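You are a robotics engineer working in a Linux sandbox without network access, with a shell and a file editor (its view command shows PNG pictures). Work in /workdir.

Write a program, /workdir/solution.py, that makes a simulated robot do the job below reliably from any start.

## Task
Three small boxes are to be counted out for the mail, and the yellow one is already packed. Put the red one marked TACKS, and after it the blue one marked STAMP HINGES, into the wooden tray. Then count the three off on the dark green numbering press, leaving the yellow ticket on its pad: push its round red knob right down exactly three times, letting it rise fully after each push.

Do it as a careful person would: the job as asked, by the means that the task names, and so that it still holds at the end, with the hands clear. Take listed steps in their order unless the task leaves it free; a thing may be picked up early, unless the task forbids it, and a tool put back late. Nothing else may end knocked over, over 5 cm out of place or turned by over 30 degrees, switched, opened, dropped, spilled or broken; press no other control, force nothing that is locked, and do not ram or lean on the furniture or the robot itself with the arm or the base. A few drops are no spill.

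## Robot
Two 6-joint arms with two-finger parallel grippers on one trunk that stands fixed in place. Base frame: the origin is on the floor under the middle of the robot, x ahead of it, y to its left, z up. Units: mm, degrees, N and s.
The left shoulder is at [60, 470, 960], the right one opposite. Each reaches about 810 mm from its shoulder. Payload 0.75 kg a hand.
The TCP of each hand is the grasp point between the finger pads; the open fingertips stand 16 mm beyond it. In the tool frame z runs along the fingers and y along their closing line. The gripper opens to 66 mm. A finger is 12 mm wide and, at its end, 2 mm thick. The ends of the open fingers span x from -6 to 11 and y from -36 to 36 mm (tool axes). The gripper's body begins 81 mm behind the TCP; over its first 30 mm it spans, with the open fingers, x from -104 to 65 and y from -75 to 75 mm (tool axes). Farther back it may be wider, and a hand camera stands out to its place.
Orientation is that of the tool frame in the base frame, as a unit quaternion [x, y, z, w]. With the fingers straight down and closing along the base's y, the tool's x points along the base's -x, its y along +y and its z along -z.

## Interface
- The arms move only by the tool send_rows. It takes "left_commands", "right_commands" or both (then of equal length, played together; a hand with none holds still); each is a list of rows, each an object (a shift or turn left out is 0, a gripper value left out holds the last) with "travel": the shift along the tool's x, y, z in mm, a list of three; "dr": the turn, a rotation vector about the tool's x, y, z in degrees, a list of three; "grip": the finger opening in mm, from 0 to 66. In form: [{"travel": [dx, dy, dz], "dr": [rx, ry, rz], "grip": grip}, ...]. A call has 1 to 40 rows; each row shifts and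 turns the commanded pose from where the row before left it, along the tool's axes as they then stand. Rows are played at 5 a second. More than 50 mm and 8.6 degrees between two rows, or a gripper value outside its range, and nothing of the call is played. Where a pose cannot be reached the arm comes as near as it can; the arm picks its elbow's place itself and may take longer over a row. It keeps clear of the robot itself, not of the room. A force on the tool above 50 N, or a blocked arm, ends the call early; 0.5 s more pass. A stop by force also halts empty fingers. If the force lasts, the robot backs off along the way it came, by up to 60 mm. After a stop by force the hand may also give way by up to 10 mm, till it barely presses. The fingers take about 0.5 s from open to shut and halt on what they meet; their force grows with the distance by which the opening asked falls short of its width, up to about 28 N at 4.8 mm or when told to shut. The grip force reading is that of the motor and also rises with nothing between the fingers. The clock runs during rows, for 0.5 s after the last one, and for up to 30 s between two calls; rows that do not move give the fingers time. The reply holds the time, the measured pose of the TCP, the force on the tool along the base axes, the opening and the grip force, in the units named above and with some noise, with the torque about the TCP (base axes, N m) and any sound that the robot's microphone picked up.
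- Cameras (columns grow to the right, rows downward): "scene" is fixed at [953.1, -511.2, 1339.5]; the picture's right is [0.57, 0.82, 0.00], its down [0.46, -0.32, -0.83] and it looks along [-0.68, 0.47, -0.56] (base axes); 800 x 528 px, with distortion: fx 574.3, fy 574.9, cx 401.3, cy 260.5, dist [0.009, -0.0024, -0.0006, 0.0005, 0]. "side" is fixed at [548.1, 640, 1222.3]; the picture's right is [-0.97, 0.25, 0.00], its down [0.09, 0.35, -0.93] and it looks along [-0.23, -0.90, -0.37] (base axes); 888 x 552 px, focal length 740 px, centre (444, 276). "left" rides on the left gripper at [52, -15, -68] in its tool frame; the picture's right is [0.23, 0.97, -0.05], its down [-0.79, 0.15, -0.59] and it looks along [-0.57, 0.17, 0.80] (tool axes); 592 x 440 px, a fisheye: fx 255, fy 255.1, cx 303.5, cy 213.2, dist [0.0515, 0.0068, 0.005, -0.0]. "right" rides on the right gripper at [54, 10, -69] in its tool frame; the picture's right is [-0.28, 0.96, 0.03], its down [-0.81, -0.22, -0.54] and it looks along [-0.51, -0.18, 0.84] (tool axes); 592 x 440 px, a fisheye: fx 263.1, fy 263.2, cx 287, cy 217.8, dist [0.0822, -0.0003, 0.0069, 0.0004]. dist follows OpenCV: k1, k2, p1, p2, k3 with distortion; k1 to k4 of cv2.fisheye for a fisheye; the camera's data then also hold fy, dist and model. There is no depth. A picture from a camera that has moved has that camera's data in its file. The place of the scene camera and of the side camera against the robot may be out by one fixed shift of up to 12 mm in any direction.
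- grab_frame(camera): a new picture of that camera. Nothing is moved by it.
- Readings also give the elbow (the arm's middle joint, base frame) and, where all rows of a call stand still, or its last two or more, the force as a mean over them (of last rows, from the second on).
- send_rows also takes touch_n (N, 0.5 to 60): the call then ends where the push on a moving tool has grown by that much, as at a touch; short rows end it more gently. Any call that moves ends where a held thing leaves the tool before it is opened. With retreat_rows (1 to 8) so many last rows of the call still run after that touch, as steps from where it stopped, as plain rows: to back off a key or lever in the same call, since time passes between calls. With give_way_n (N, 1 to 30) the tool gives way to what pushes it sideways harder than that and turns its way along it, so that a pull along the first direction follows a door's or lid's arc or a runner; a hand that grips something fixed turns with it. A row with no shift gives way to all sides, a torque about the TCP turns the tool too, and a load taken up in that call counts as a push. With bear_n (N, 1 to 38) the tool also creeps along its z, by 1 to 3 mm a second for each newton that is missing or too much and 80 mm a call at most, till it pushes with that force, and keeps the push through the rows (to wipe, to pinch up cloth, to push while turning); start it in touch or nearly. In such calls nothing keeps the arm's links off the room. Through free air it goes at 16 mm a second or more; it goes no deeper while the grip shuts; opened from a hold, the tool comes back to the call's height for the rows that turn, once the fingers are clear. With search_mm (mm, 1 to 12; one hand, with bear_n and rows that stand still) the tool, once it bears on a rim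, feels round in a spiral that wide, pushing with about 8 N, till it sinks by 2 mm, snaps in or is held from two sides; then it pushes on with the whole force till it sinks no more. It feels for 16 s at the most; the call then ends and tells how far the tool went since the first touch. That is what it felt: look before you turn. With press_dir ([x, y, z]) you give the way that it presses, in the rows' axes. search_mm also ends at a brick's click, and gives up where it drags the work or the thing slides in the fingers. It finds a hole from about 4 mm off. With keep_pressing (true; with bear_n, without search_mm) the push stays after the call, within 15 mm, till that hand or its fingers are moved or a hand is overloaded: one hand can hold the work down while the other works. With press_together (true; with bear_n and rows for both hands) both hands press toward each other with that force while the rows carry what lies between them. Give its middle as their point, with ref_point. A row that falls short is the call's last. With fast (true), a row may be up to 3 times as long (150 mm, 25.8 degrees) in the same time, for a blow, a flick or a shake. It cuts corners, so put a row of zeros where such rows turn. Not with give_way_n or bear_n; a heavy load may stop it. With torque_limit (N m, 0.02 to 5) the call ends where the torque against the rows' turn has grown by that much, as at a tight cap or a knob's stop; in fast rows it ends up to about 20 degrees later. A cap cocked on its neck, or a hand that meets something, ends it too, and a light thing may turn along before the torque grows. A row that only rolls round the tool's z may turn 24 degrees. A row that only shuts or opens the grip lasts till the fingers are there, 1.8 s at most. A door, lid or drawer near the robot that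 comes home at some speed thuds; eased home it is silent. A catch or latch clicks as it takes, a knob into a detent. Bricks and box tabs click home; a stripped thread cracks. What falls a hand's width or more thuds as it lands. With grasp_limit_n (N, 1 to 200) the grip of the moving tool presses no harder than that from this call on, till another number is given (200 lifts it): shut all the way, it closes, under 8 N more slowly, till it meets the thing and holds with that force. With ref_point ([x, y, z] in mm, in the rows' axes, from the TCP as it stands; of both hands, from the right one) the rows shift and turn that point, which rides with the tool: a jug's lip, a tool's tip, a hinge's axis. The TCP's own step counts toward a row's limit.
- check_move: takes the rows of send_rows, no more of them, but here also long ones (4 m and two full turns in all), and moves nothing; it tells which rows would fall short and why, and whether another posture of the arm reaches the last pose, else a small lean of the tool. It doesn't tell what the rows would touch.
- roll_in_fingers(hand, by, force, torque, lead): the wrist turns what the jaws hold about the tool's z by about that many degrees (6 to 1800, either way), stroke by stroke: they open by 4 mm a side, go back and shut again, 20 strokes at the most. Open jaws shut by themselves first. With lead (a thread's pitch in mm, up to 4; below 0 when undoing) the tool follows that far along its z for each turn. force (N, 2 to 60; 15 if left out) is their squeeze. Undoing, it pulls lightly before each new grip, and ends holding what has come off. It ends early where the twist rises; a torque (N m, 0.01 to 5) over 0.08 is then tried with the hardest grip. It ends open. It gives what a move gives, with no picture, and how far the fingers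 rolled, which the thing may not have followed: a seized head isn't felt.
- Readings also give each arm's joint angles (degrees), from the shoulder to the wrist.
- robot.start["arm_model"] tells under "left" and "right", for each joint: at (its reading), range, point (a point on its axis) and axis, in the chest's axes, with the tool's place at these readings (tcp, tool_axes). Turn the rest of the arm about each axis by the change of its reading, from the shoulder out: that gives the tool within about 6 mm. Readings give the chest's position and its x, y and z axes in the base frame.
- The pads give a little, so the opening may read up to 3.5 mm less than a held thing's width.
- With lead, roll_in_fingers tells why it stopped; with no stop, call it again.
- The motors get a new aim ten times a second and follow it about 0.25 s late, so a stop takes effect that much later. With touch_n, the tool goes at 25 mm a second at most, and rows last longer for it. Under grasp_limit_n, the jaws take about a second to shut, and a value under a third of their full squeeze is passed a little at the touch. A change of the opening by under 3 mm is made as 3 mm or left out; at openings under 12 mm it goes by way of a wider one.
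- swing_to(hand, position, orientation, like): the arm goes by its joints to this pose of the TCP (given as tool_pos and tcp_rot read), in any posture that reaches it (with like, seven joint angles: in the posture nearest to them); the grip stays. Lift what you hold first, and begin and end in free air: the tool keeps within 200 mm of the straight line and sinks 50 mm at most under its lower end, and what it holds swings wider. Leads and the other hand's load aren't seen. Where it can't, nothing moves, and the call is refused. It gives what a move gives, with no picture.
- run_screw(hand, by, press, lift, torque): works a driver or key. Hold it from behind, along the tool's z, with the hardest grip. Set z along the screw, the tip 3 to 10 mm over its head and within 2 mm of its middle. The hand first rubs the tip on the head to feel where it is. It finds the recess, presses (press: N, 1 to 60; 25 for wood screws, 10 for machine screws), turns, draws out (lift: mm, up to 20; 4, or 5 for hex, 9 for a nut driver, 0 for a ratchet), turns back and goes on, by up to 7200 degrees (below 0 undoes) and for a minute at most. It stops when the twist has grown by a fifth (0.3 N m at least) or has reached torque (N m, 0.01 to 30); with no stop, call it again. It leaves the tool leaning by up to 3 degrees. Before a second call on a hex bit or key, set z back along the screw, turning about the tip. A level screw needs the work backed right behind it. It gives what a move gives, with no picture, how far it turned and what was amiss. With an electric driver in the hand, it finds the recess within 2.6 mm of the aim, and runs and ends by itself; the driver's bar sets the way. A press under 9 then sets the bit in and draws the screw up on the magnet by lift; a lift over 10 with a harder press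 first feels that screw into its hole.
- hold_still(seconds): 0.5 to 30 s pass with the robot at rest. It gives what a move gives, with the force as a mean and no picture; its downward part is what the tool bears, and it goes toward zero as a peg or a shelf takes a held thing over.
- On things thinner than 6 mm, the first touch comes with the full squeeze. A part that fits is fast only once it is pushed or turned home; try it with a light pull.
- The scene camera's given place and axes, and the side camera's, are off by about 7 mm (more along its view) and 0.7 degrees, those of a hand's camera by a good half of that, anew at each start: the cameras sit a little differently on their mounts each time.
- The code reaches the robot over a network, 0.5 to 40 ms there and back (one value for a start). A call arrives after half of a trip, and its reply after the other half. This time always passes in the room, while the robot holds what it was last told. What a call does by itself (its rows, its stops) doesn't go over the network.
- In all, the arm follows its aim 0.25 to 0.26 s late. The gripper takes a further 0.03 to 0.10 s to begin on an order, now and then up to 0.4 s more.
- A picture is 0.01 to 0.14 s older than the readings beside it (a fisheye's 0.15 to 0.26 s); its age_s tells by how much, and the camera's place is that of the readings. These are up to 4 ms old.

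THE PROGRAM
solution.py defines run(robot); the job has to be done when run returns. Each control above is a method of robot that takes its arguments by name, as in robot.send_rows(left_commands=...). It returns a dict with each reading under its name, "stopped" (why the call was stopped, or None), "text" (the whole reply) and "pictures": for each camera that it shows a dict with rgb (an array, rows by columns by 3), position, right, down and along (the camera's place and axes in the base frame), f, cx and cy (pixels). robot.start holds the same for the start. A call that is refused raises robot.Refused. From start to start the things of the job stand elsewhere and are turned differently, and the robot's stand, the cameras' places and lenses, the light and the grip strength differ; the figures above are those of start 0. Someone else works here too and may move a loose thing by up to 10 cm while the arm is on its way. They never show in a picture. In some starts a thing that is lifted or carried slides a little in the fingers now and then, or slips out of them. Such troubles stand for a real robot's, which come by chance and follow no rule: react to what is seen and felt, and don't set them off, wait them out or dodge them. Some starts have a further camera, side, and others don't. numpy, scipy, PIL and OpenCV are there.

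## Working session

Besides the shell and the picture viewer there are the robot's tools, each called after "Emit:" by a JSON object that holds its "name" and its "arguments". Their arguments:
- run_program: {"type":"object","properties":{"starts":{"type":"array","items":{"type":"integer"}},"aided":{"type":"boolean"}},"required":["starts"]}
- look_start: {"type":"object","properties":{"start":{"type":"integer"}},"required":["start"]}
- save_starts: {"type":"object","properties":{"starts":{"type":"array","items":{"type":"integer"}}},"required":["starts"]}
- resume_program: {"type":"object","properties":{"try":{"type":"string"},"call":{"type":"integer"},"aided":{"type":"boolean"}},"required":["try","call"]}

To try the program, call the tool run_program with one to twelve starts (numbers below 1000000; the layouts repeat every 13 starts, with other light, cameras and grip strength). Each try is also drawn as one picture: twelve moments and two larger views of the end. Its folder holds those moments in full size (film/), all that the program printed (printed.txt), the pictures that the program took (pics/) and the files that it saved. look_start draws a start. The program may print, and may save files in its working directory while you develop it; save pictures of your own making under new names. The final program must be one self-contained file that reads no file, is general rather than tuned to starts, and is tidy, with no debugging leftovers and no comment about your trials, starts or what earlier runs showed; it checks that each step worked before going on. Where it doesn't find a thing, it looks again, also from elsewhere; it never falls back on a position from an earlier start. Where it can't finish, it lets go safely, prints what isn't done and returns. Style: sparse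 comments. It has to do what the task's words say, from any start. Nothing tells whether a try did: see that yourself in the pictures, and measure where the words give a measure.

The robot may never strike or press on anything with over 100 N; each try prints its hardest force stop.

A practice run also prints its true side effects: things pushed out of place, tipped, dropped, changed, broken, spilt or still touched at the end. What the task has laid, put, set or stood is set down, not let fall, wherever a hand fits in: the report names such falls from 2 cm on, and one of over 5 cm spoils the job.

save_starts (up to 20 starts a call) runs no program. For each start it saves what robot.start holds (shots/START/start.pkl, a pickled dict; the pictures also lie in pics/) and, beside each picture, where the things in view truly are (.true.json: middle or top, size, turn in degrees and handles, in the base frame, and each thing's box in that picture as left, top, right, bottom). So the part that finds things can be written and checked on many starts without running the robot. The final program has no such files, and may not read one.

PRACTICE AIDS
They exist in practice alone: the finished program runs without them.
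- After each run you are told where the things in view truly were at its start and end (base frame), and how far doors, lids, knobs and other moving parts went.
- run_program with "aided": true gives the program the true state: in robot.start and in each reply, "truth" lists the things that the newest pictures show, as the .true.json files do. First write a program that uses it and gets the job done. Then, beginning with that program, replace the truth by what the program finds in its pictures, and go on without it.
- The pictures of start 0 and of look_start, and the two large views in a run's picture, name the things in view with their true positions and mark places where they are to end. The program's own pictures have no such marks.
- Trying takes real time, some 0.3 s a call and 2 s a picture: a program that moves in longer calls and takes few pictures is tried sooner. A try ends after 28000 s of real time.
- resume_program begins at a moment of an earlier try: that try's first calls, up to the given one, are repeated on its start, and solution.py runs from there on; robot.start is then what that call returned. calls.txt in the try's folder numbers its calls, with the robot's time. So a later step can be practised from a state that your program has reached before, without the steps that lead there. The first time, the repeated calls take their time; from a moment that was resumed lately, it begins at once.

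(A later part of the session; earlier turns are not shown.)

```bash
cd /workdir && cat src/c_job.py; cat src/z_debug.py; cat build.sh
```

```text
# ---------------------------------------------------------------- planning

PAD = np.array([3.0, 0.0, 6.0])  # middle of the part of the pads that holds a box
PAD_DEPTH = 13.0
GRIP_FORCE = 16.0
PITCHES = np.arange(-30, 31, 5.0)


def slots_in(tray, contents, kind):
    """Places and yaws for a box in the tray, each with a cost for tight room and for lying askew."""
    xs, ys, yaws = np.meshgrid(np.arange(-64, 65, 8.0), np.arange(-96, 97, 8.0), np.arange(0, 360, 15.0))
    spots = tray.to_base(np.c_[xs.ravel(), ys.ravel(), np.full(xs.size, TRAY_FLOOR)])
    yaws = yaws.ravel() + tray.yaw
    points = spots[:, None] + handled_footprint(kind) @ turn("z", -yaws[:, None])
    room = -outside(tray.to_local(points), TRAY.size).max(1) - TRAY_WALL
    for other in contents:
        room = np.minimum(room, outside(other.to_local(points), other.kind.size).min(1))
    cost = crowding(room) + 0.5 * abs(np.sin(2 * np.radians(yaws - tray.yaw)))
    if not np.any(room > 3):
        raise Setback("no room is left in the tray")
    return spots[room > 3], yaws[room > 3], cost[room > 3]


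def handled_footprint(kind):
    return np.r_[footprint(kind.size), footprint([24, kind.size[1] + 20, 0])]


def crowding(room):
    return (np.maximum(34 - room, 0) / 7) ** 2


def slot_strain(arm, spots, yaws, pitch):
    return arm.strain(spots + 85 * UP, turn("z", yaws[:, None]) @ pointing(0, pitch))


def choose_slot(arm, tray, contents, kind, pitch, leave_room):
    spots, yaws, cost = slots_in(tray, contents, kind)
    total = cost + slot_strain(arm, spots, yaws, pitch)
    shortlist = np.argsort(total)[:150]
    if leave_room:
        later = cost + np.min([slot_strain(arm, spots, yaws, p) + (p / 15) ** 2 for p in (0, 10, 20, 30)], 0)
        others = np.argsort(later)[:1500]
        points = spots[others, None] + handled_footprint(kind) @ turn("z", -yaws[others, None])
        for i in shortlist:
            room = outside(Thing(kind, spots[i], yaws[i]).to_local(points), kind.size).min(1)
            total[i] += (later[others] + crowding(room)).min()
    best = shortlist[total[shortlist].argmin()]
    return spots[best], yaws[best]


def grasp_pose(box, rot):
    return box.top - PAD_DEPTH * UP - rot @ PAD


def choose_grasp(arm, box, tray, contents):
    """Yaw, pitch and roll of a grasp that is in reach both at the box and in the tray."""
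    spots, yaws, cost = slots_in(tray, contents, box.kind)
    placing = {pitch: (cost + slot_strain(arm, spots, yaws, pitch)).min() for pitch in PITCHES}

    def total(option):
        rot = pointing(*option)
        return (arm.strain(grasp_pose(box, rot) + 60 * UP, rot) + placing[option[1]]
                + (option[1] / 15) ** 2 + (option[2] / 4) ** 2)

    return min(itertools.product((box.yaw, box.yaw + 180), PITCHES, np.arange(-20, 21, 2.0)), key=total)


def knob_advance(depth):
    """How far the knob has swung toward the ticket once it has sunk by `depth`."""
    return np.sqrt(LEVER @ LEVER - (LEVER[1] - np.clip(depth, 0, 21)) ** 2) - LEVER[0]


class Stroke:
    """One push of the knob with shut fingers, which start a little above it.

    The press stands loose, so the fingertips follow the lever's arc, and the command is
    set off sideways by as much as the soft arm gives under the push."""

    def __init__(self, arm, knob):
        self.arm = arm
        self.top = knob.pos.copy()
        self.forward = turn("z", knob.yaw) @ [-1.0, 0, 0]
        give = arm.compliance() @ (0.12 * self.forward - UP)
        self.drift = give / -give[2] + UP
        self.start = arm.tip
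        self.free_offset = arm.aim - arm.tip
        self.deepest = -np.inf
        self.done = False

    @property
    def depth(self):
        return self.top[2] - self.arm.tip[2]

    @property
    def squeeze(self):
        return (self.arm.tip + self.free_offset - self.arm.aim)[2]

    def on_arc(self, depth):
        return self.start + self.forward * knob_advance(depth)

    def step(self, down, last_travel):
        """Lowers the command by `down`; returns how far the fingertips sank."""
        arm, before = self.arm, self.depth
        stray = np.clip(self.on_arc(before) - arm.tip, -8, 8)
        ahead = self.on_arc(before + last_travel)
        lead = 2.0 * np.sign(down) * self.forward * (before > -1)
        squeeze = max(self.squeeze + down - last_travel, 0)
        aim = ahead + self.free_offset + squeeze * self.drift + lead + 0.6 * stray
        arm.move(np.r_[aim[:2], arm.aim[2] - down], step=8)
        self.deepest = max(self.deepest, self.depth)
        return self.depth - before

    def push(self):
        """Goes down until the lever is at its stop: it has sunk its way and more push moves it no farther."""
        travel, stalled = 4.0, 0
        for _ in range(50):
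            travel = self.step(5.0, travel)
            if travel < 0.5 and abs(self.depth) < 7 and not stalled and self.squeeze < 12:
                self.top[2] = self.arm.tip[2]
                self.deepest = 0.0
            stalled = stalled + 1 if travel < 0.5 else 0
            force = np.linalg.norm(self.arm.force)
            if self.depth > 30 or flat(self.on_arc(self.depth) - self.arm.tip) > 22:
                raise Setback("the fingers came off the knob")
            if self.depth > 13 and (stalled >= 3 or (stalled and force > 40 and self.depth > 17)):
                self.done = True
                return
        raise Setback("the knob does not go down")

    def release(self):
        travel = 0.0
        for _ in range(25):
            if self.depth < -4:
                return
            travel = self.step(-10.0, travel)


# ---------------------------------------------------------------- the job

class Job:
    def __init__(self, robot):
        self.rig = Rig(robot)
        self.desk = USUAL_DESK
        self.views = [self.rig.view(name, picture) for name, picture in robot.start["pictures"].items()]
        self.tray = None
        self.tray_marks = {}
        self.contents = {}
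        self.handled = set()
        self.packed = []
        self.pushes = 0

    def other(self, arm):
        return next(a for a in self.rig.arms.values() if a is not arm)

    def nearest_arm(self, *points):
        arm = min(self.rig.arms.values(), key=lambda a: max(flat(p - a.shoulder) for p in points))
        self.park(self.other(arm))
        return arm

    def park(self, arm):
        pos = np.array([arm.shoulder[0] + 240, 0.85 * arm.shoulder[1], self.desk + 330])
        if np.linalg.norm(arm.aim - pos) > 30:
            arm.travel(pos, pointing(bearing(pos - arm.shoulder)), self.desk + 260)

    def look_from_above(self, arm, target, distance):
        pos, rot = arm.viewpoint(target, distance)
        arm.travel(pos, rot, min(pos[2], self.desk + 200))
        return self.rig.look(arm.side)

    def survey(self, search, what):
        """Roughly finds a thing in all cameras, looking again from other places if need be."""
        stations = [None, None, (450, -300), (450, 250), (480, -30), (620, -330), (620, 250)]
        for station in stations:
            if station is not None:
                target = np.r_[station, self.desk]
                self.views = [self.look_from_above(self.nearest_arm(target), target, 400)]
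                self.views += [self.rig.look(name) for name in self.rig.fixed]
            elif not self.views:
                self.views = [self.rig.look(name) for name in self.rig.fixed + list(self.rig.arms)]
            found = consensus([thing for view in self.views for thing in search(view)])
            if found:
                return found
            self.views = []
        raise Setback(f"{what} is not to be seen")

    def find_boxes(self, view, name, near=None, radius=0.0):
        """Label up as a rule; on other faces too where that finds nothing good."""
        found = candidates(view, BOXES[name][0], self.desk, near, radius)
        if name in self.handled and not best_of(found, 0.9):
            found += [replace(t, score=0.95 * t.score) for kind in BOXES[name][1:]
                      for t in candidates(view, kind, self.desk, near, radius)]
        return found

    def find_knobs(self, view, near=None, radius=0.0):
        """Knobs that stand over one end of a ticket, which also tells the lever's direction."""
        found = []
        for ticket in candidates(view, TICKET, self.desk + TICKET_HEIGHT, near, radius)[:2]:
            for end in (1, -1) if ticket.score > 0.45 else ():
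                spot = ticket.to_base([end * KNOB_BEHIND_TICKET, 0, KNOB_HEIGHT - TICKET_HEIGHT])
                spot = view.tilted(spot, ticket.tilt)
                yaw = ticket.yaw + 90 * (1 - end)
                found += [replace(knob, score=0.7 * knob.score + 0.3 * ticket.score)
                          for knob in candidates(view, KNOB, spot[2], spot, 30, [yaw])[:1]]
        return found

    # ------------------------------------------------------------ the tray

    def inspect_tray(self, arm):
        """Measures the tray and what lies in it with the hand's camera."""
        for attempt in range(5):
            view = self.look_from_above(arm, self.tray.pos, 350 + 15 * attempt)
            tray = best_of(candidates(view, TRAY, self.desk, self.tray.pos, 140), 0.55)
            if tray is None:
                self.views = []
                self.tray = self.survey(lambda v: candidates(v, TRAY, self.desk), "the tray")
                continue
            centred = flat(tray.pos - self.tray.pos) < 50
            self.tray = tray
            if centred:
                break
        else:
            raise Setback("the tray cannot be made out")
        found = {name: self.find_boxes(view, name, tray.pos, 140) for name in BOXES}
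        found["yellow"] = candidates(view, YELLOW_BOX, self.desk + TRAY_FLOOR, tray.pos, 140)
        self.contents = {}
        for name, things in found.items():
            things = [replace(t, pos=view.tilted(view.tilted(t.top, t.tilt), -tray.tilt) - (t.top - t.pos))
                      for t in things]
            box = best_of([t for t in things if outside(tray.to_local(t.pos), TRAY.size) < 0],
                          0.4 if name == "yellow" else 0.65)
            if box:
                self.contents[name] = box
        self.tray_marks = {name: best_of(candidates(self.rig.look(name), TRAY, self.desk, tray.pos, 60), 0.55)
                           for name in self.rig.fixed}

    def follow_tray(self):
        """Tells by the fixed cameras whether the tray has been moved, and if so moves its record along."""
        for name, mark in self.tray_marks.items():
            if mark is None:
                continue
            view = self.rig.look(name)
            stayed = refine(view, mark, 0.1)
            now = best_of([stayed] + candidates(view, TRAY, mark.pos[2], mark.pos, 130, height_doubt=0.1), 0.55)
            if now is None:
                continue
            spin = wrap(now.yaw - mark.yaw, 180)
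            if now.score < stayed.score + 0.08 or (flat(now.pos - mark.pos) < 8 and abs(spin) < 4):
                return False
            moved = replace(self.tray, pos=self.tray.pos + now.pos - mark.pos, yaw=self.tray.yaw + spin)
            self.contents = {key: replace(t, pos=moved.to_base(self.tray.to_local(t.pos)), yaw=t.yaw + spin)
                             for key, t in self.contents.items()}
            self.tray, self.tray_marks = moved, {name: now}
            return True
        return False

    def lies_in_tray(self, name):
        return name in self.contents and overhang(self.contents[name], self.tray) < 5

    # ------------------------------------------------------------ the boxes

    def hover_over(self, arm, name, box, others):
        """Brings the hand over the box and confirms it there; returns it with the grasp for it."""
        for _ in range(4):
            grasp = choose_grasp(arm, box, self.tray, others)
            _, rot = arm.within_reach(box.top + 110 * UP, pointing(*grasp))
            arm.travel(box.top - rot @ [0, 0, 125], rot, box.top[2] + 120)
            seen = best_of(self.find_boxes(self.rig.look(arm.side), name, box.pos, 140), 0.7)
            if seen is None:
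                raise Setback(f"the {name} box is not where it was seen")
            steady = flat(seen.pos - box.pos) < 40 and abs(wrap(seen.yaw - box.yaw, 180)) < 20
            if steady and seen.kind.size[2] == box.kind.size[2]:
                return seen, grasp
            box = seen
        raise Setback(f"the {name} box keeps changing its place")

    def line_up(self, arm, box, grasp):
        """Centres the open fingers just above the box, by the hand's own camera."""
        yaw, pitch, roll = grasp
        for attempt in range(6):
            yaw += wrap(box.yaw - yaw, 180)
            rot = pointing(yaw, pitch, roll)
            target = grasp_pose(box, rot) + UP * (40 + 0.6 * abs(roll))
            miss = rot.T @ ((target - arm.pos) * [1, 1, 0])
            skew = wrap(bearing(rot[:, 1]) - bearing(arm.rot[:, 1]))
            if attempt and abs(miss[0]) < 6 and abs(miss[1]) < 1.5 + 0.5 * attempt and abs(skew) < 2 + attempt:
                return box
            if attempt == 0:
                arm.move(target, rot, step=25)
            elif abs(skew) > 1.5:
                arm.move(arm.aim, turn("z", skew) @ arm.aim_rot)
            arm.settle(np.r_[target[:2], min(arm.pos[2], target[2] + 8)], (1.5, 1.5, 8))
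            found = candidates(self.rig.look(arm.side), box.kind, box.pos[2], box.pos, 30,
                               box.yaw + np.arange(-12, 13, 6.0), 15.0)
            seen = best_of(found, 0.65)
            if seen is None or flat(seen.pos - box.pos) > 25:
                raise Setback("the box is no longer under the hand")
            box = seen
        raise Setback("the fingers do not line up with the box")

    def take(self, arm, box):
        """Straddles the box and grips it; returns the arm's lag when it sinks freely."""
        free_lag = max(arm.lag, 4.0)
        for height in (24.0, 10.0, 0.0):
            target = grasp_pose(box, arm.rot) + height * UP
            arm.move(np.r_[(arm.aim + 0.7 * (target - arm.pos))[:2], target[2] - free_lag], step=10)
            if height > 20:
                free_lag = min(arm.lag, 16.0)
            elif arm.lag > free_lag + 8:
                raise Setback("a finger met something on the way down")
        arm.grip(0, grasp_limit_n=GRIP_FORCE)
        if abs(arm.width - box.kind.size[1] + 1) > 7:
            raise Setback("the fingers did not close on the box")
        arm.load = (box.to_base(box.kind.points * [1.1, 1.1, 1]) - arm.pos) @ arm.rot
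        return free_lag

    def set_down(self, arm, box, pitch, name, free_lag):
        """Carries the gripped box low over the rim and lets go once the tray's floor bears it."""
        held = arm.width
        level = turn("z", -bearing(arm.rot[:, 1]) + 90) @ (arm.pos - box.pos) * [1, 0, 1]
        floor = box.pos[2] + (0 if name in self.contents else TRAY_FLOOR)
        self.contents.pop(name, None)
        tallest = max([TRAY.size[2]] + [t.kind.size[2] + TRAY_FLOOR for t in self.contents.values()])
        carry = arm.pos[2] + tallest + 16
        blocked = []
        for _ in range(6):
            arm.rise_to(carry, step=15)
            self.follow_tray()
            spot, yaw = choose_slot(arm, self.tray, list(self.contents.values()) + blocked, box.kind, pitch,
                                    len(self.packed) + 1 < len(BOXES))
            target = np.r_[spot[:2], floor] + turn("z", yaw) @ level
            arm.move(np.r_[target[:2], arm.aim[2]], pointing(yaw, pitch), step=22)
            if arm.width < held - 8:
                raise Setback("the box slipped out")
            if self.follow_tray():
                continue
            height = arm.lower_until_touch(target[2], free_lag + 5)
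            if arm.width < held - 8:
                raise Setback("the box slipped out")
            if height < 20:
                self.let_go(arm)
                return
            blocked.append(Thing(replace(box.kind, points=cuboid(1, 1, 1)), spot, yaw))
        raise Setback("the box does not come down on the tray's floor")

    def let_go(self, arm):
        arm.grip(OPEN)
        arm.load = None
        arm.rise_to(self.desk + 95, step=18)

    def recover(self, arm):
        """Sets down whatever is still held, opens the fingers and lifts the hand."""
        self.views = []
        for _ in range(3):
            try:
                if arm.load is not None and arm.width > 20:
                    arm.load = None
                    arm.lower_until_touch(self.desk + 25, 12.0)
                self.let_go(arm)
                return
            except Setback as setback:
                print(f"while letting go: {setback}")

    def pack(self, name):
        for attempt in range(8):
            arm = None
            try:
                if self.tray is None:
                    self.tray = self.survey(lambda v: candidates(v, TRAY, self.desk), "the tray")
                box = self.survey(lambda v: self.find_boxes(v, name), f"the {name} box")
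                arm = self.nearest_arm(box.pos, (box.pos + 3 * self.tray.pos) / 4)
                if attempt or not self.tray_marks:
                    self.inspect_tray(arm)
                others = [t for key, t in self.contents.items() if key != name]
                box, grasp = self.hover_over(arm, name, box, others)
                box = self.line_up(arm, box, grasp)
                if name not in self.handled:
                    self.desk = box.pos[2]
                self.handled.add(name)
                self.views = []
                self.set_down(arm, box, grasp[1], name, self.take(arm, box))
                self.inspect_tray(arm)
                if not self.lies_in_tray(name):
                    raise Setback("it does not show in the tray")
                self.packed.append(name)
                return True
            except Setback as setback:
                print(f"{name} box: {setback}")
                if arm is not None:
                    self.recover(arm)
                if attempt:
                    self.handled.add(name)
        return False

    # ------------------------------------------------------------ the press

    def approach_knob(self, arm, knob):
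        """Confirms the press from above and brings the shut fingers over its knob."""
        for _ in range(3):
            middle = knob.to_base([-25, 0, -80])
            seen = best_of(self.find_knobs(self.look_from_above(arm, middle, 270), middle, 140), 0.6)
            if seen is None:
                raise Setback("the press is not where it was seen")
            steady, knob = flat(seen.pos - knob.pos) < 50, seen
            if steady:
                break
        radial = bearing(knob.pos - arm.shoulder)
        lean = min(range(0, 41, 2), key=lambda a: arm.strain(knob.pos + 40 * UP, pointing(radial, a)) + (a / 14) ** 2)
        rot = pointing(radial, lean)
        arm.grip(0)
        arm.move(knob.pos + 55 * UP - rot @ FINGERTIP, rot)
        return self.sight_knob(arm, knob)

    def sight_knob(self, arm, knob):
        found = candidates(self.rig.look(arm.side), KNOB, knob.pos[2], knob.pos, 35, [knob.yaw], 15.0)
        seen = best_of(found, 0.55)
        if seen is None:
            raise Setback("the knob is no longer under the hand")
        return seen

    def aim_at_knob(self, arm, knob):
        """Ends a little above the knob's middle, coming from above."""
        for attempt in range(5):
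            target = knob.pos + 18 * UP - arm.rot @ FINGERTIP
            if attempt and flat(target - arm.pos) < 1.5 + attempt:
                arm.move(arm.aim - UP * np.clip(arm.tip[2] - knob.pos[2] - 9, 5, 25), step=10)
                return knob
            if attempt == 0:
                arm.move(np.r_[(arm.aim + target - arm.pos)[:2], target[2] - 4], step=15)
            arm.settle(np.r_[target[:2], arm.pos[2]], (1.5, 1.5, 10))
            knob = self.sight_knob(arm, knob)
        raise Setback("the fingers do not line up with the knob")

    def push_knob(self, arm, knob):
        stroke = Stroke(arm, knob)
        try:
            stroke.push()
        finally:
            # A push that was cut short at full depth has counted on the press all the same.
            self.pushes += stroke.done or 17 < stroke.deepest < 30
        stroke.release()
        arm.rise_to(arm.pos[2] + stroke.depth + 28)
        for _ in range(4):
            risen = self.sight_knob(arm, knob)
            if risen.pos[2] > knob.pos[2] - 7:
                return risen
            self.rig.readings = self.rig.robot.hold_still(seconds=2)
        raise Setback("the knob has not risen")

    def count_off(self, times):
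        for _ in range(7):
            arm = None
            try:
                knob = self.survey(self.find_knobs, "the press")
                arm = self.nearest_arm(knob.pos)
                knob = self.approach_knob(arm, knob)
                while self.pushes < times:
                    knob = self.push_knob(arm, self.aim_at_knob(arm, knob))
            except Setback as setback:
                print(f"press: {setback}")
                self.views = []
            if arm is not None:
                self.clear_press(arm)
            if self.pushes >= times:
                return

    def clear_press(self, arm):
        try:
            arm.rise_to(self.desk + KNOB_HEIGHT + 60)
            arm.grip(OPEN)
        except Setback as setback:
            print(f"while leaving the press: {setback}")

    def withdraw(self):
        for arm in self.rig.arms.values():
            try:
                self.park(arm)
            except Setback as setback:
                print(f"while withdrawing: {setback}")


def run(robot):
    job = Job(robot)
    if all(job.pack(name) for name in BOXES):
        job.count_off(3)
    job.withdraw()
    undone = [f"the {name} box is not in the tray" for name in BOXES if name not in job.packed]
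    if job.pushes < 3:
        undone.append(f"the knob was pushed {job.pushes} of 3 times")
    print("Not done: " + "; ".join(undone) if undone else "Done: both boxes packed and the knob pushed three times.")


# ---- development wrapper
import pickle as _pk, time as _tm, traceback as _tb, builtins as _bi
_LOG=[]; _TXT=[]
np.set_printoptions(precision=1,suppress=True,linewidth=200)
def _say(*a): _TXT.append(' '.join(str(x) for x in a))
def print(*a): _say('PRINT',*a); _bi.print(*a)
def _f(x):
    if isinstance(x,Thing): return f'<{x.pos} yaw {x.yaw:.1f} s {x.score:.2f} tilt {x.tilt} h {x.kind.size[2]:.0f} pic {getattr(x.view,"n",None)}>'
    if isinstance(x,(tuple,list)): return '('+','.join(_f(y) for y in x)+')'
    if isinstance(x,(float,np.floating)): return f'{x:.1f}'
    return str(x)
def _trace(cls,name,extra=None):
    fn=getattr(cls,name) if cls else globals()[name]
    def w(*a,**k):
        r=fn(*a,**k); _say('#',name,_f(r),extra(*a) if extra else ''); return r
    setattr(cls,name,w) if cls else globals().__setitem__(name,w)
for _n in 'survey hover_over line_up take follow_tray sight_knob'.split(): _trace(Job,_n)
_trace(Job,'inspect_tray',lambda j,*a:_f(j.tray)+str({k:_f(v) for k,v in j.contents.items()})+str({k:_f(v) for k,v in j.tray_marks.items()}))
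_trace(Arm,'lower_until_touch');_trace(None,'choose_slot');_trace(None,'mount_shift')
_trace(Stroke,'step',lambda s,*a:f'depth {s.depth:.1f} sq {s.squeeze:.1f} stray {(s.arm.tip-s.on_arc(s.depth))[:2]} F {s.arm.force}')
_trace(Stroke,'push',lambda s,*a:f'depth {s.depth:.1f} sq {s.squeeze:.1f} F {np.linalg.norm(s.arm.force):.0f} top {s.top} start {s.start}')
_view=Rig.view
def _v(self,camera,picture):
    v=_view(self,camera,picture); v.n=len(_LOG); a=self.arms.get(camera)
    p=dict(picture); p['rgb']=cv2.imencode('.png',p['rgb'])[1]
    _LOG.append(dict(cam=camera,pic=p,pos=v.pos,pivot=v.pivot,doubt=v.tilt_doubt,blockers=v.blockers,truth=self.robot.truth,load=a.load if a else None,read={k:x for k,x in self.readings.items() if k!='pictures'}))
    _say('pic',v.n,camera); return v
Rig.view=_v
_send=Arm.send
def _s(self,rows,**k):
    try: _send(self,rows,**k)
    finally:
        r=self.rig.readings
        ex={k:v for k,v in r.items() if not k.startswith(('left_','right_','chest')) and 'joints allow' not in k and k not in('text','time_s','truth','pictures') and v}
        kn=[(t['now'],t['pivot']) for t in r.get('truth',[]) if 'knob' in t['name']] if self.side=='left' else ''
        _say('  mv',self.side[0],r['time_s'],len(rows),self.pos,'err',self.pos-self.aim,'F',self.force,'g',self.width,'spare %.0f'%(self.span-np.linalg.norm(self.wrist-self.shoulder)),kn,ex or '')
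Arm.send=_s
class _Proxy:
    def __init__(s,r): s._r=r; s.truth=r.start.get('truth'); s.start=r.start; s.Refused=r.Refused
    def __getattr__(s,n):
        def f(**k):
            r=getattr(s._r,n)(**k); s.truth=r.get('truth'); return r
        return f
_run=run
def run(robot):
    t=_tm.process_time()
    try: _run(_Proxy(robot))
    except Exception: _say(_tb.format_exc()); raise
    finally:
        _say('cpu',_tm.process_time()-t)
        open('trace.txt','w').write('\n'.join(_TXT)+'\n'); _pk.dump(_LOG,open('log.pkl','wb'))
#!/bin/bash
cd /workdir; cat src/a_vision.py src/b_arm.py src/c_job.py > dev/sol.py
if [ "$1" = final ]; then cp dev/sol.py solution.py; else cat dev/sol.py src/z_debug.py $2 > solution.py; fi
python3 -c "import solution"; rm -rf __pycache__
```

```bash
cd /workdir && ls runs runs/007_start0 && head -150 runs/007_start0/trace.txt | cut -c1-260
```

```text
runs:
002_start0
003_start0
004_start0
004_start6
007_start0

runs/007_start0:
calls.txt
film
film.png
log.pkl
pics
printed.txt
solution.py
trace.txt
pic 0 scene
# mount_shift ([-0.3 -4.9 -2.5],0.9) 
pic 1 right
# mount_shift ([ 1.   2.6 -1.1],1.0) 
pic 2 left
pic 3 side
# survey <[ 460.9 -178.9  725.4] yaw 172.1 s 0.75 tilt [2.  1.6] h 35 pic 1> 
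# survey <[ 385.5 -355.7  730. ] yaw 145.1 s 0.94 tilt [ 0. -0.] h 35 pic 0> 
  mv l 8.0 11 [ 301.8  398.2 1058.3] err [ 1.8 -1.4 -1.7] F [13.  -4.4  8.5] g 65.9 spare 214 [(-0.0, [571.0, 111.0, 801.0])] 
  mv r 10.2 7 [ 421.  -211.3 1005.8] err [ 0.7 -2.9  0.6] F [-12.1  -9.3  -5. ] g 65.9 spare 106  
pic 4 right
pic 5 scene
pic 6 side
# inspect_tray None <[ 478.9 -158.4  723.8] yaw 170.9 s 0.74 tilt [1.5 3. ] h 35 pic 4>{'yellow': '<[534.2 -74.8 743.9] yaw 170.2 s 0.94 tilt [ 1.  -0.7] h 35 pic 4>'}{'scene': '<[ 442.2 -173.9  724.6] yaw 173.3 s 0.95 tilt [ 0. -0.] h 35 pic 5>', 'side': '<[ 
  mv r 13.6 11 [ 384.6 -355.7  883.3] err [-0.9 -0.  -6.7] F [13.8  5.4 -2.2] g 65.9 spare 236  
pic 7 right
# hover_over (<[ 384.7 -348.4  726. ] yaw 139.5 s 0.97 tilt [-1.7 -2.3] h 35 pic 7>,(325.1,0.0,0.0)) 
  mv r 15.1 4 [ 390.1 -350.3  798.9] err [3.1 0.1 4.9] F [3.1 0.1 5.9] g 65.9 spare 253  
  mv r 15.8 1 [ 386.  -350.6  795.3] err [ 2.1 -0.2  1.3] F [5.3 1.  4. ] g 65.9 spare 257  
pic 8 right
PRINT red box: the box is no longer under the hand
  mv r 16.8 2 [ 385.4 -350.3  794.5] err [1.5 0.1 0.5] F [3.7 0.1 3.7] g 65.9 spare 258  
  mv r 17.9 3 [ 379.6 -351.7  825.9] err [ -4.3  -1.3 -11.1] F [ -0.3  -0.4 -10.2] g 65.9 spare 254  
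pic 9 scene
pic 10 side
pic 11 left
pic 12 right
# survey <[ 449.7 -397.2  730.1] yaw 141.3 s 0.95 tilt [3.5 1.3] h 35 pic 12> 
  mv r 21.3 3 [ 381.  -350.9  920. ] err [ -2.9  -0.5 -10. ] F [ 0.3 -0.1 -9.1] g 65.9 spare 223  
  mv r 24.3 12 [ 438.9 -191.4 1002.8] err [ 0.3 -3.  -0.7] F [-14.3 -11.4  -5.7] g 65.9 spare 86  
pic 13 right
pic 14 scene
pic 15 side
# inspect_tray None <[ 469.7 -152.4  721.8] yaw 172.2 s 0.80 tilt [0.9 1.3] h 35 pic 13>{'yellow': '<[526.5 -68.5 744. ] yaw 171.0 s 0.95 tilt [ 0.6 -0.8] h 35 pic 13>'}{'scene': '<[ 442.2 -173.8  724.4] yaw 173.3 s 0.92 tilt [ 0. -0.] h 35 pic 14>', 'side': '
  mv r 27.6 11 [ 450.4 -394.3  886.5] err [ 0.7  2.9 -3.6] F [8.2 1.8 0.8] g 65.9 spare 187  
pic 16 right
# hover_over (<[ 449.8 -379.   728.8] yaw 139.6 s 0.97 tilt [-1.3 -3.2] h 35 pic 16>,(321.3,0.0,0.0)) 
  mv r 29.1 4 [ 454.1 -380.3  800. ] err [2.  0.7 3.2] F [ 3.1 -0.1  5.7] g 65.9 spare 201  
  mv r 29.8 1 [ 452.8 -380.6  798.2] err [2.7 1.1 1.4] F [3.8 0.5 4.4] g 65.9 spare 202  
pic 17 right
  mv r 30.8 2 [ 456.5 -387.5  797.3] err [-0.8  1.6  0.5] F [-13.9  -2.    2.4] g 65.9 spare 199  
  mv r 31.5 1 [ 459.7 -387.5  797.2] err [-1.2  2.2  0.4] F [-13.4  -1.3   1.6] g 65.9 spare 196  
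pic 18 right
# line_up <[ 458.3 -385.1  726.2] yaw 140.9 s 0.96 tilt [0.5 0.1] h 35 pic 18> 
  mv r 32.7 3 [ 460.3 -387.7  775.6] err [-1.2  1.7  1.4] F [-6.6 -1.3  5.9] g 65.9 spare 196  
  mv r 33.7 2 [ 459.9 -387.9  764.2] err [-1.8  1.1  1.3] F [-11.   -2.3   5.7] g 65.9 spare 196  
  mv r 34.6 2 [ 460.  -387.8  754.4] err [-2.2  0.6  1.6] F [-11.3  -1.4   6.1] g 65.9 spare 196  
  mv r 36.3 2 [ 462.1 -387.6  754.5] err [-0.1  0.8  1.7] F [-7.7 -1.2  6.5] g 48.5 spare 196  
# take 1.4 
  mv r 37.9 5 [ 456.  -389.   805.5] err [ -6.2  -0.6 -16. ] F [  0.6   0.1 -10.4] g 48.5 spare 193  
  mv r 38.6 1 [ 455.7 -389.2  810.5] err [ -6.5  -0.8 -15. ] F [ -0.6  -0.1 -10.4] g 48.5 spare 192  
pic 19 scene
# follow_tray False 
# choose_slot ([ 477.9 -210.1  725.8],352.2) 
  mv r 41.4 9 [ 482.1 -213.2  825.2] err [-0.3 -2.5 -0.3] F [-15.9  -9.5   2.2] g 48.3 spare 107  
pic 20 scene
# follow_tray False 
  mv r 42.4 2 [ 483.2 -211.6  818. ] err [ 0.8 -0.9  2.5] F [-2.1 -1.8  4.4] g 48.3 spare 106  
  mv r 43.4 2 [ 484.5 -210.8  808.6] err [ 2.1 -0.1  3.1] F [ 0.7 -0.2  4.9] g 48.3 spare 106  
  mv r 44.3 2 [ 484.2 -210.9  798.8] err [ 1.8 -0.2  3.3] F [3.2 1.9 5.1] g 48.3 spare 108  
  mv r 45.2 2 [ 484.  -211.1  788.5] err [ 1.6 -0.4  3. ] F [-2.9 -1.9  4.4] g 48.3 spare 108  
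  mv r 46.2 2 [ 484.4 -210.5  778.8] err [2.  0.2 3.3] F [-1.4 -1.6  4.5] g 48.3 spare 108  
  mv r 47.1 2 [ 485.2 -210.2  769.7] err [2.8 0.5 4.2] F [3.9 1.6 5. ] g 48.3 spare 108  
  mv r 47.8 1 [ 484.6 -210.7  764.2] err [ 2.2 -0.   3.7] F [-0.5  0.7  4.5] g 48.3 spare 108  
  mv r 48.6 1 [ 485.4 -210.3  762.6] err [3.  0.4 7.1] F [ 0.3 -0.1  8.6] g 48.3 spare 108  
  mv r 49.3 1 [ 486.  -209.9  761.8] err [ 3.6  0.8 11.3] F [-4.7 -3.5 13.9] g 48.5 spare 108  
  mv r 50.0 1 [ 486.9 -210.1  760.6] err [ 4.5  0.6 15.1] F [-8.8 -6.8 19.6] g 48.7 spare 108  
  mv r 50.8 1 [ 486.9 -210.1  760.7] err [4.5 0.6 3.8] F [-2.4 -1.8  7.5] g 48.5 spare 108  
# lower_until_touch 2.1 
  mv r 51.9 2 [ 485.6 -210.   759.8] err [3.2 0.7 2.9] F [-0.1  0.6  4.4] g 65.5 spare 108  
  mv r 53.4 5 [ 477.3 -215.2  813.7] err [ -5.1  -4.5 -19.5] F [ 0.   0.6 -8.2] g 65.5 spare 106  
  mv r 54.2 1 [ 478.  -214.6  821.6] err [ -4.4  -3.9 -19.2] F [-0.6 -0.3 -8.8] g 65.5 spare 104  
  mv r 55.3 3 [ 481.2 -212.7  906.8] err [ -1.2  -2.  -19.4] F [ 0.1  0.1 -7.5] g 65.5 spare 84  
  mv r 57.2 7 [ 432.8 -183.5  984.4] err [  2.8  -0.3 -17.1] F [ 7.6  5.3 -4.3] g 65.5 spare 88  
pic 21 right
pic 22 scene
pic 23 side
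# inspect_tray None <[ 465.  -156.3  722. ] yaw 172.0 s 0.76 tilt [0.8 1.3] h 35 pic 21>{'red': '<[ 481.1 -199.6  727.2] yaw 173.9 s 0.99 tilt [-3.2 -0.7] h 35 pic 21>', 'yellow': '<[522.2 -71.6 742.5] yaw 170.8 s 0.95 tilt [ 0.7 -1.4] h 35 pic 21>'}{'scene': 
pic 24 scene
pic 25 side
pic 26 left
pic 27 right
# survey <[ 530.1 -375.3  727.4] yaw 78.1 s 0.99 tilt [2.2 0.2] h 35 pic 27> 
  mv r 62.6 7 [ 526.3 -373.7  886.9] err [-3.8  1.6 -0.5] F [-15.4  -2.1   1.2] g 65.5 spare 111  
pic 28 right
# hover_over (<[ 541.  -367.5  727.9] yaw 77.6 s 0.99 tilt [ 1.9 -0.7] h 35 pic 28>,(78.1,0.0,0.0)) 
  mv r 64.1 4 [ 539.6 -366.4  796.9] err [-2.1 -1.8  1. ] F [-8.7 -2.6  4.3] g 65.5 spare 113  
  mv r 64.8 1 [ 541.8 -364.5  795.9] err [-1.9 -1.7 -0. ] F [-16.5  -4.1   2.3] g 65.5 spare 111  
pic 29 right
# line_up <[ 540.7 -368.1  726.2] yaw 77.2 s 0.99 tilt [ 2.3 -0.9] h 35 pic 29> 
  mv r 66.0 3 [ 543.3 -364.2  776.4] err [-0.1 -0.9  2.2] F [-4.3 -1.5  5.5] g 65.5 spare 111  
  mv r 67.0 2 [ 543.4 -364.2  765.5] err [ 1.4 -0.3  3.4] F [3.4 0.  4.9] g 65.5 spare 112  
  mv r 67.9 2 [ 543.2 -364.1  755.3] err [2.7 0.5 3.2] F [ 1.1 -0.5  6.1] g 65.5 spare 112  
  mv r 69.4 2 [ 543.3 -364.2  754.6] err [2.8 0.4 2.5] F [7.8 0.8 8.3] g 48.5 spare 112  
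# take 2.2 
  mv r 71.0 5 [ 533.6 -366.6  801.1] err [ -6.9  -2.  -20.5] F [-0.3  0.6 -9.2] g 48.5 spare 112  
  mv r 71.7 1 [ 533.7 -366.5  809.4] err [ -6.8  -1.9 -20.7] F [ 0.3  0.5 -9.2] g 48.5 spare 111  
pic 30 scene
# follow_tray False 
# choose_slot ([ 430.9 -111.1  726. ],442.0) 
  mv r 75.2 13 [ 455.3 -162.   830.3] err [0. 0. 0.] F [8.9 6.7 1.7] g 18.1 spare 100  {'stopped': 'stopped in row 11 (right hand): the held thing left the tool; the commanded pose is now the measured one', 'stopped in row 11 (right hand)': 'the held thing lef
PRINT blue box: stopped in row 11 (right hand): the held thing left the tool; the commanded pose is now the measured one
  mv r 76.5 2 [ 455.4 -162.3  830.2] err [ 0.1 -0.3 -0.1] F [8.9 6.2 1.3] g 65.9 spare 100  
pic 31 scene
pic 32 side
pic 33 left
pic 34 right
# survey <[ 441.3 -214.7  742.2] yaw 84.2 s 0.94 tilt [0. 0.] h 35 pic 31> 
  mv r 85.1 3 [ 452.1 -164.8  910.2] err [ -3.2  -2.8 -16. ] F [ 0.3  0.  -8.8] g 65.9 spare 82  
  mv r 87.0 7 [ 426.8 -185.1  992.5] err [ 1.5  1.9 -9.3] F [14.7 12.1  1.4] g 65.9 spare 94  
pic 35 right
pic 36 scene
pic 37 side
# inspect_tray None <[ 472.2 -157.4  723.8] yaw 169.6 s 0.82 tilt [0.8 1.7] h 35 pic 35>{'blue': '<[ 473.3 -214.   767. ] yaw 80.9 s 0.98 tilt [-0.  -2.2] h 35 pic 35>', 'yellow': '<[529.2 -76.4 748.1] yaw 168.5 s 0.96 tilt [ 1.  -1.3] h 35 pic 35>'}{'scene': 
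  mv r 89.8 7 [ 441.5 -212.6  911. ] err [0.2 2.1 8.8] F [2.5 1.8 5.8] g 65.9 spare 125  
pic 38 right
# hover_over (<[ 473.4 -214.8  758.8] yaw 82.3 s 0.99 tilt [1.  0.2] h 35 pic 38>,(84.2,0.0,0.0)) 
  mv r 91.2 4 [ 469.9 -212.9  833.4] err [-3.9 -1.1  6.6] F [-13.2  -7.8   2.7] g 65.9 spare 116  
  mv r 92.0 1 [ 475.1 -211.   832. ] err [-2.6 -0.3  5.2] F [-15.6  -8.8   0.9] g 65.9 spare 113  
pic 39 right
# line_up <[ 473.3 -218.4  763.9] yaw 81.3 s 0.99 tilt [ 2.1 -0.7] h 35 pic 39> 
  mv r 93.0 2 [ 477.  -211.6  820.5] err [0.2 2.2 9.8] F [2.5 3.1 5. ] g 65.9 spare 114  
  mv r 93.9 2 [ 475.2 -214.   802.2] err [ 0.8  2.6 10. ] F [3.3 2.6 5.3] g 65.9 spare 119  
  mv r 94.8 2 [ 474.5 -214.9  792.2] err [ 1.2  2.8 10. ] F [3.  2.  6.3] g 65.9 spare 121  
  mv r 96.4 2 [ 474.2 -215.4  790.6] err [0.9 2.3 8.4] F [7.2 4.5 7.9] g 48.5 spare 121  
# take 9.8 
  mv r 98.1 6 [ 467.1 -219.9  841.6] err [ -6.2  -2.2 -16. ] F [-0.4  1.2 -9.6] g 48.5 spare 114  
  mv r 98.8 1 [ 467.2 -220.2  845.2] err [ -6.1  -2.5 -16.4] F [-0.4  0.2 -9.6] g 48.5 spare 114  
pic 40 scene
# follow_tray False 
# choose_slot ([ 447.1 -160.9  727.8],439.6) 
  mv r 100.1 3 [ 447.3 -160.   866.3] err [-0.4 -2.1  4.7] F [-14.5 -11.1  -0.1] g 48.5 spare 99  
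pic 41 scene
# follow_tray False 
  mv r 101.2 2 [ 448.8 -158.8  859.4] err [ 1.1 -0.9  7.8] F [-0.3 -0.9  4.2] g 48.5 spare 100  
  mv r 102.1 2 [ 449.2 -158.4  850.5] err [ 1.5 -0.5  8.9] F [3.  1.2 5.6] g 48.5 spare 101  
  mv r 103.1 2 [ 449.6 -157.7  841.2] err [1.9 0.2 9.6] F [2.9 1.5 5.4] g 48.5 spare 103  
  mv r 104.0 2 [ 449.9 -157.2  830.7] err [2.2 0.7 9.1] F [2.3 1.4 4.3] g 48.5 spare 103  
  mv r 104.9 2 [ 450.1 -156.8  820.8] err [2.4 1.1 9.2] F [3.1 0.6 5.3] g 48.5 spare 104  
  mv r 105.9 2 [ 449.9 -156.9  810. ] err [2.2 1.  8.4] F [2.5 0.7 4.2] g 48.5 spare 105  
  mv r 106.8 2 [ 450.  -156.7  799.7] err [2.3 1.2 8.1] F [2.2 2.3 4. ] g 48.5 spare 106  
  mv r 107.5 1 [ 449.3 -157.4  795.4] err [1.6 0.5 8.8] F [2.  0.3 5. ] g 48.5 spare 107  
  mv r 108.3 1 [ 449.  -157.4  790.8] err [1.3 0.5 9.2] F [-1.5 -2.5  7.3] g 48.5 spare 108  
  mv r 109.0 1 [ 449.7 -156.3  789.1] err [ 2.   1.6 12.5] F [-2.3 -0.6  9. ] g 48.7 spare 108  
  mv r 109.7 1 [ 449.7 -155.2  784.8] err [ 2.   2.7 13.2] F [-3.9 -1.5  8.8] g 48.7 spare 108  
  mv r 110.5 1 [ 449.7 -154.5  780.6] err [ 2.   3.4 14. ] F [-2.8 -1.9  9.1] g 48.7 spare 108  
  mv r 111.2 1 [ 449.9 -154.5  774.8] err [ 2.2  3.4 13.2] F [-5.6 -4.   9.2] g 48.7 spare 108  
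  mv r 111.9 1 [ 450.1 -154.3  773. ] err [ 2.4  3.6 16.4] F [-6.3 -3.2 13.4] g 48.5 spare 108  
  mv r 112.7 1 [ 451.3 -153.7  771.9] err [ 3.6  4.2 20.3] F [-2.8 -0.8 17.6] g 48.7 spare 107  
  mv r 113.4 1 [ 452.3 -153.   770.7] err [ 4.6  4.9 24.1] F [-7.3 -5.8 20.8] g 48.7 spare 107  
```

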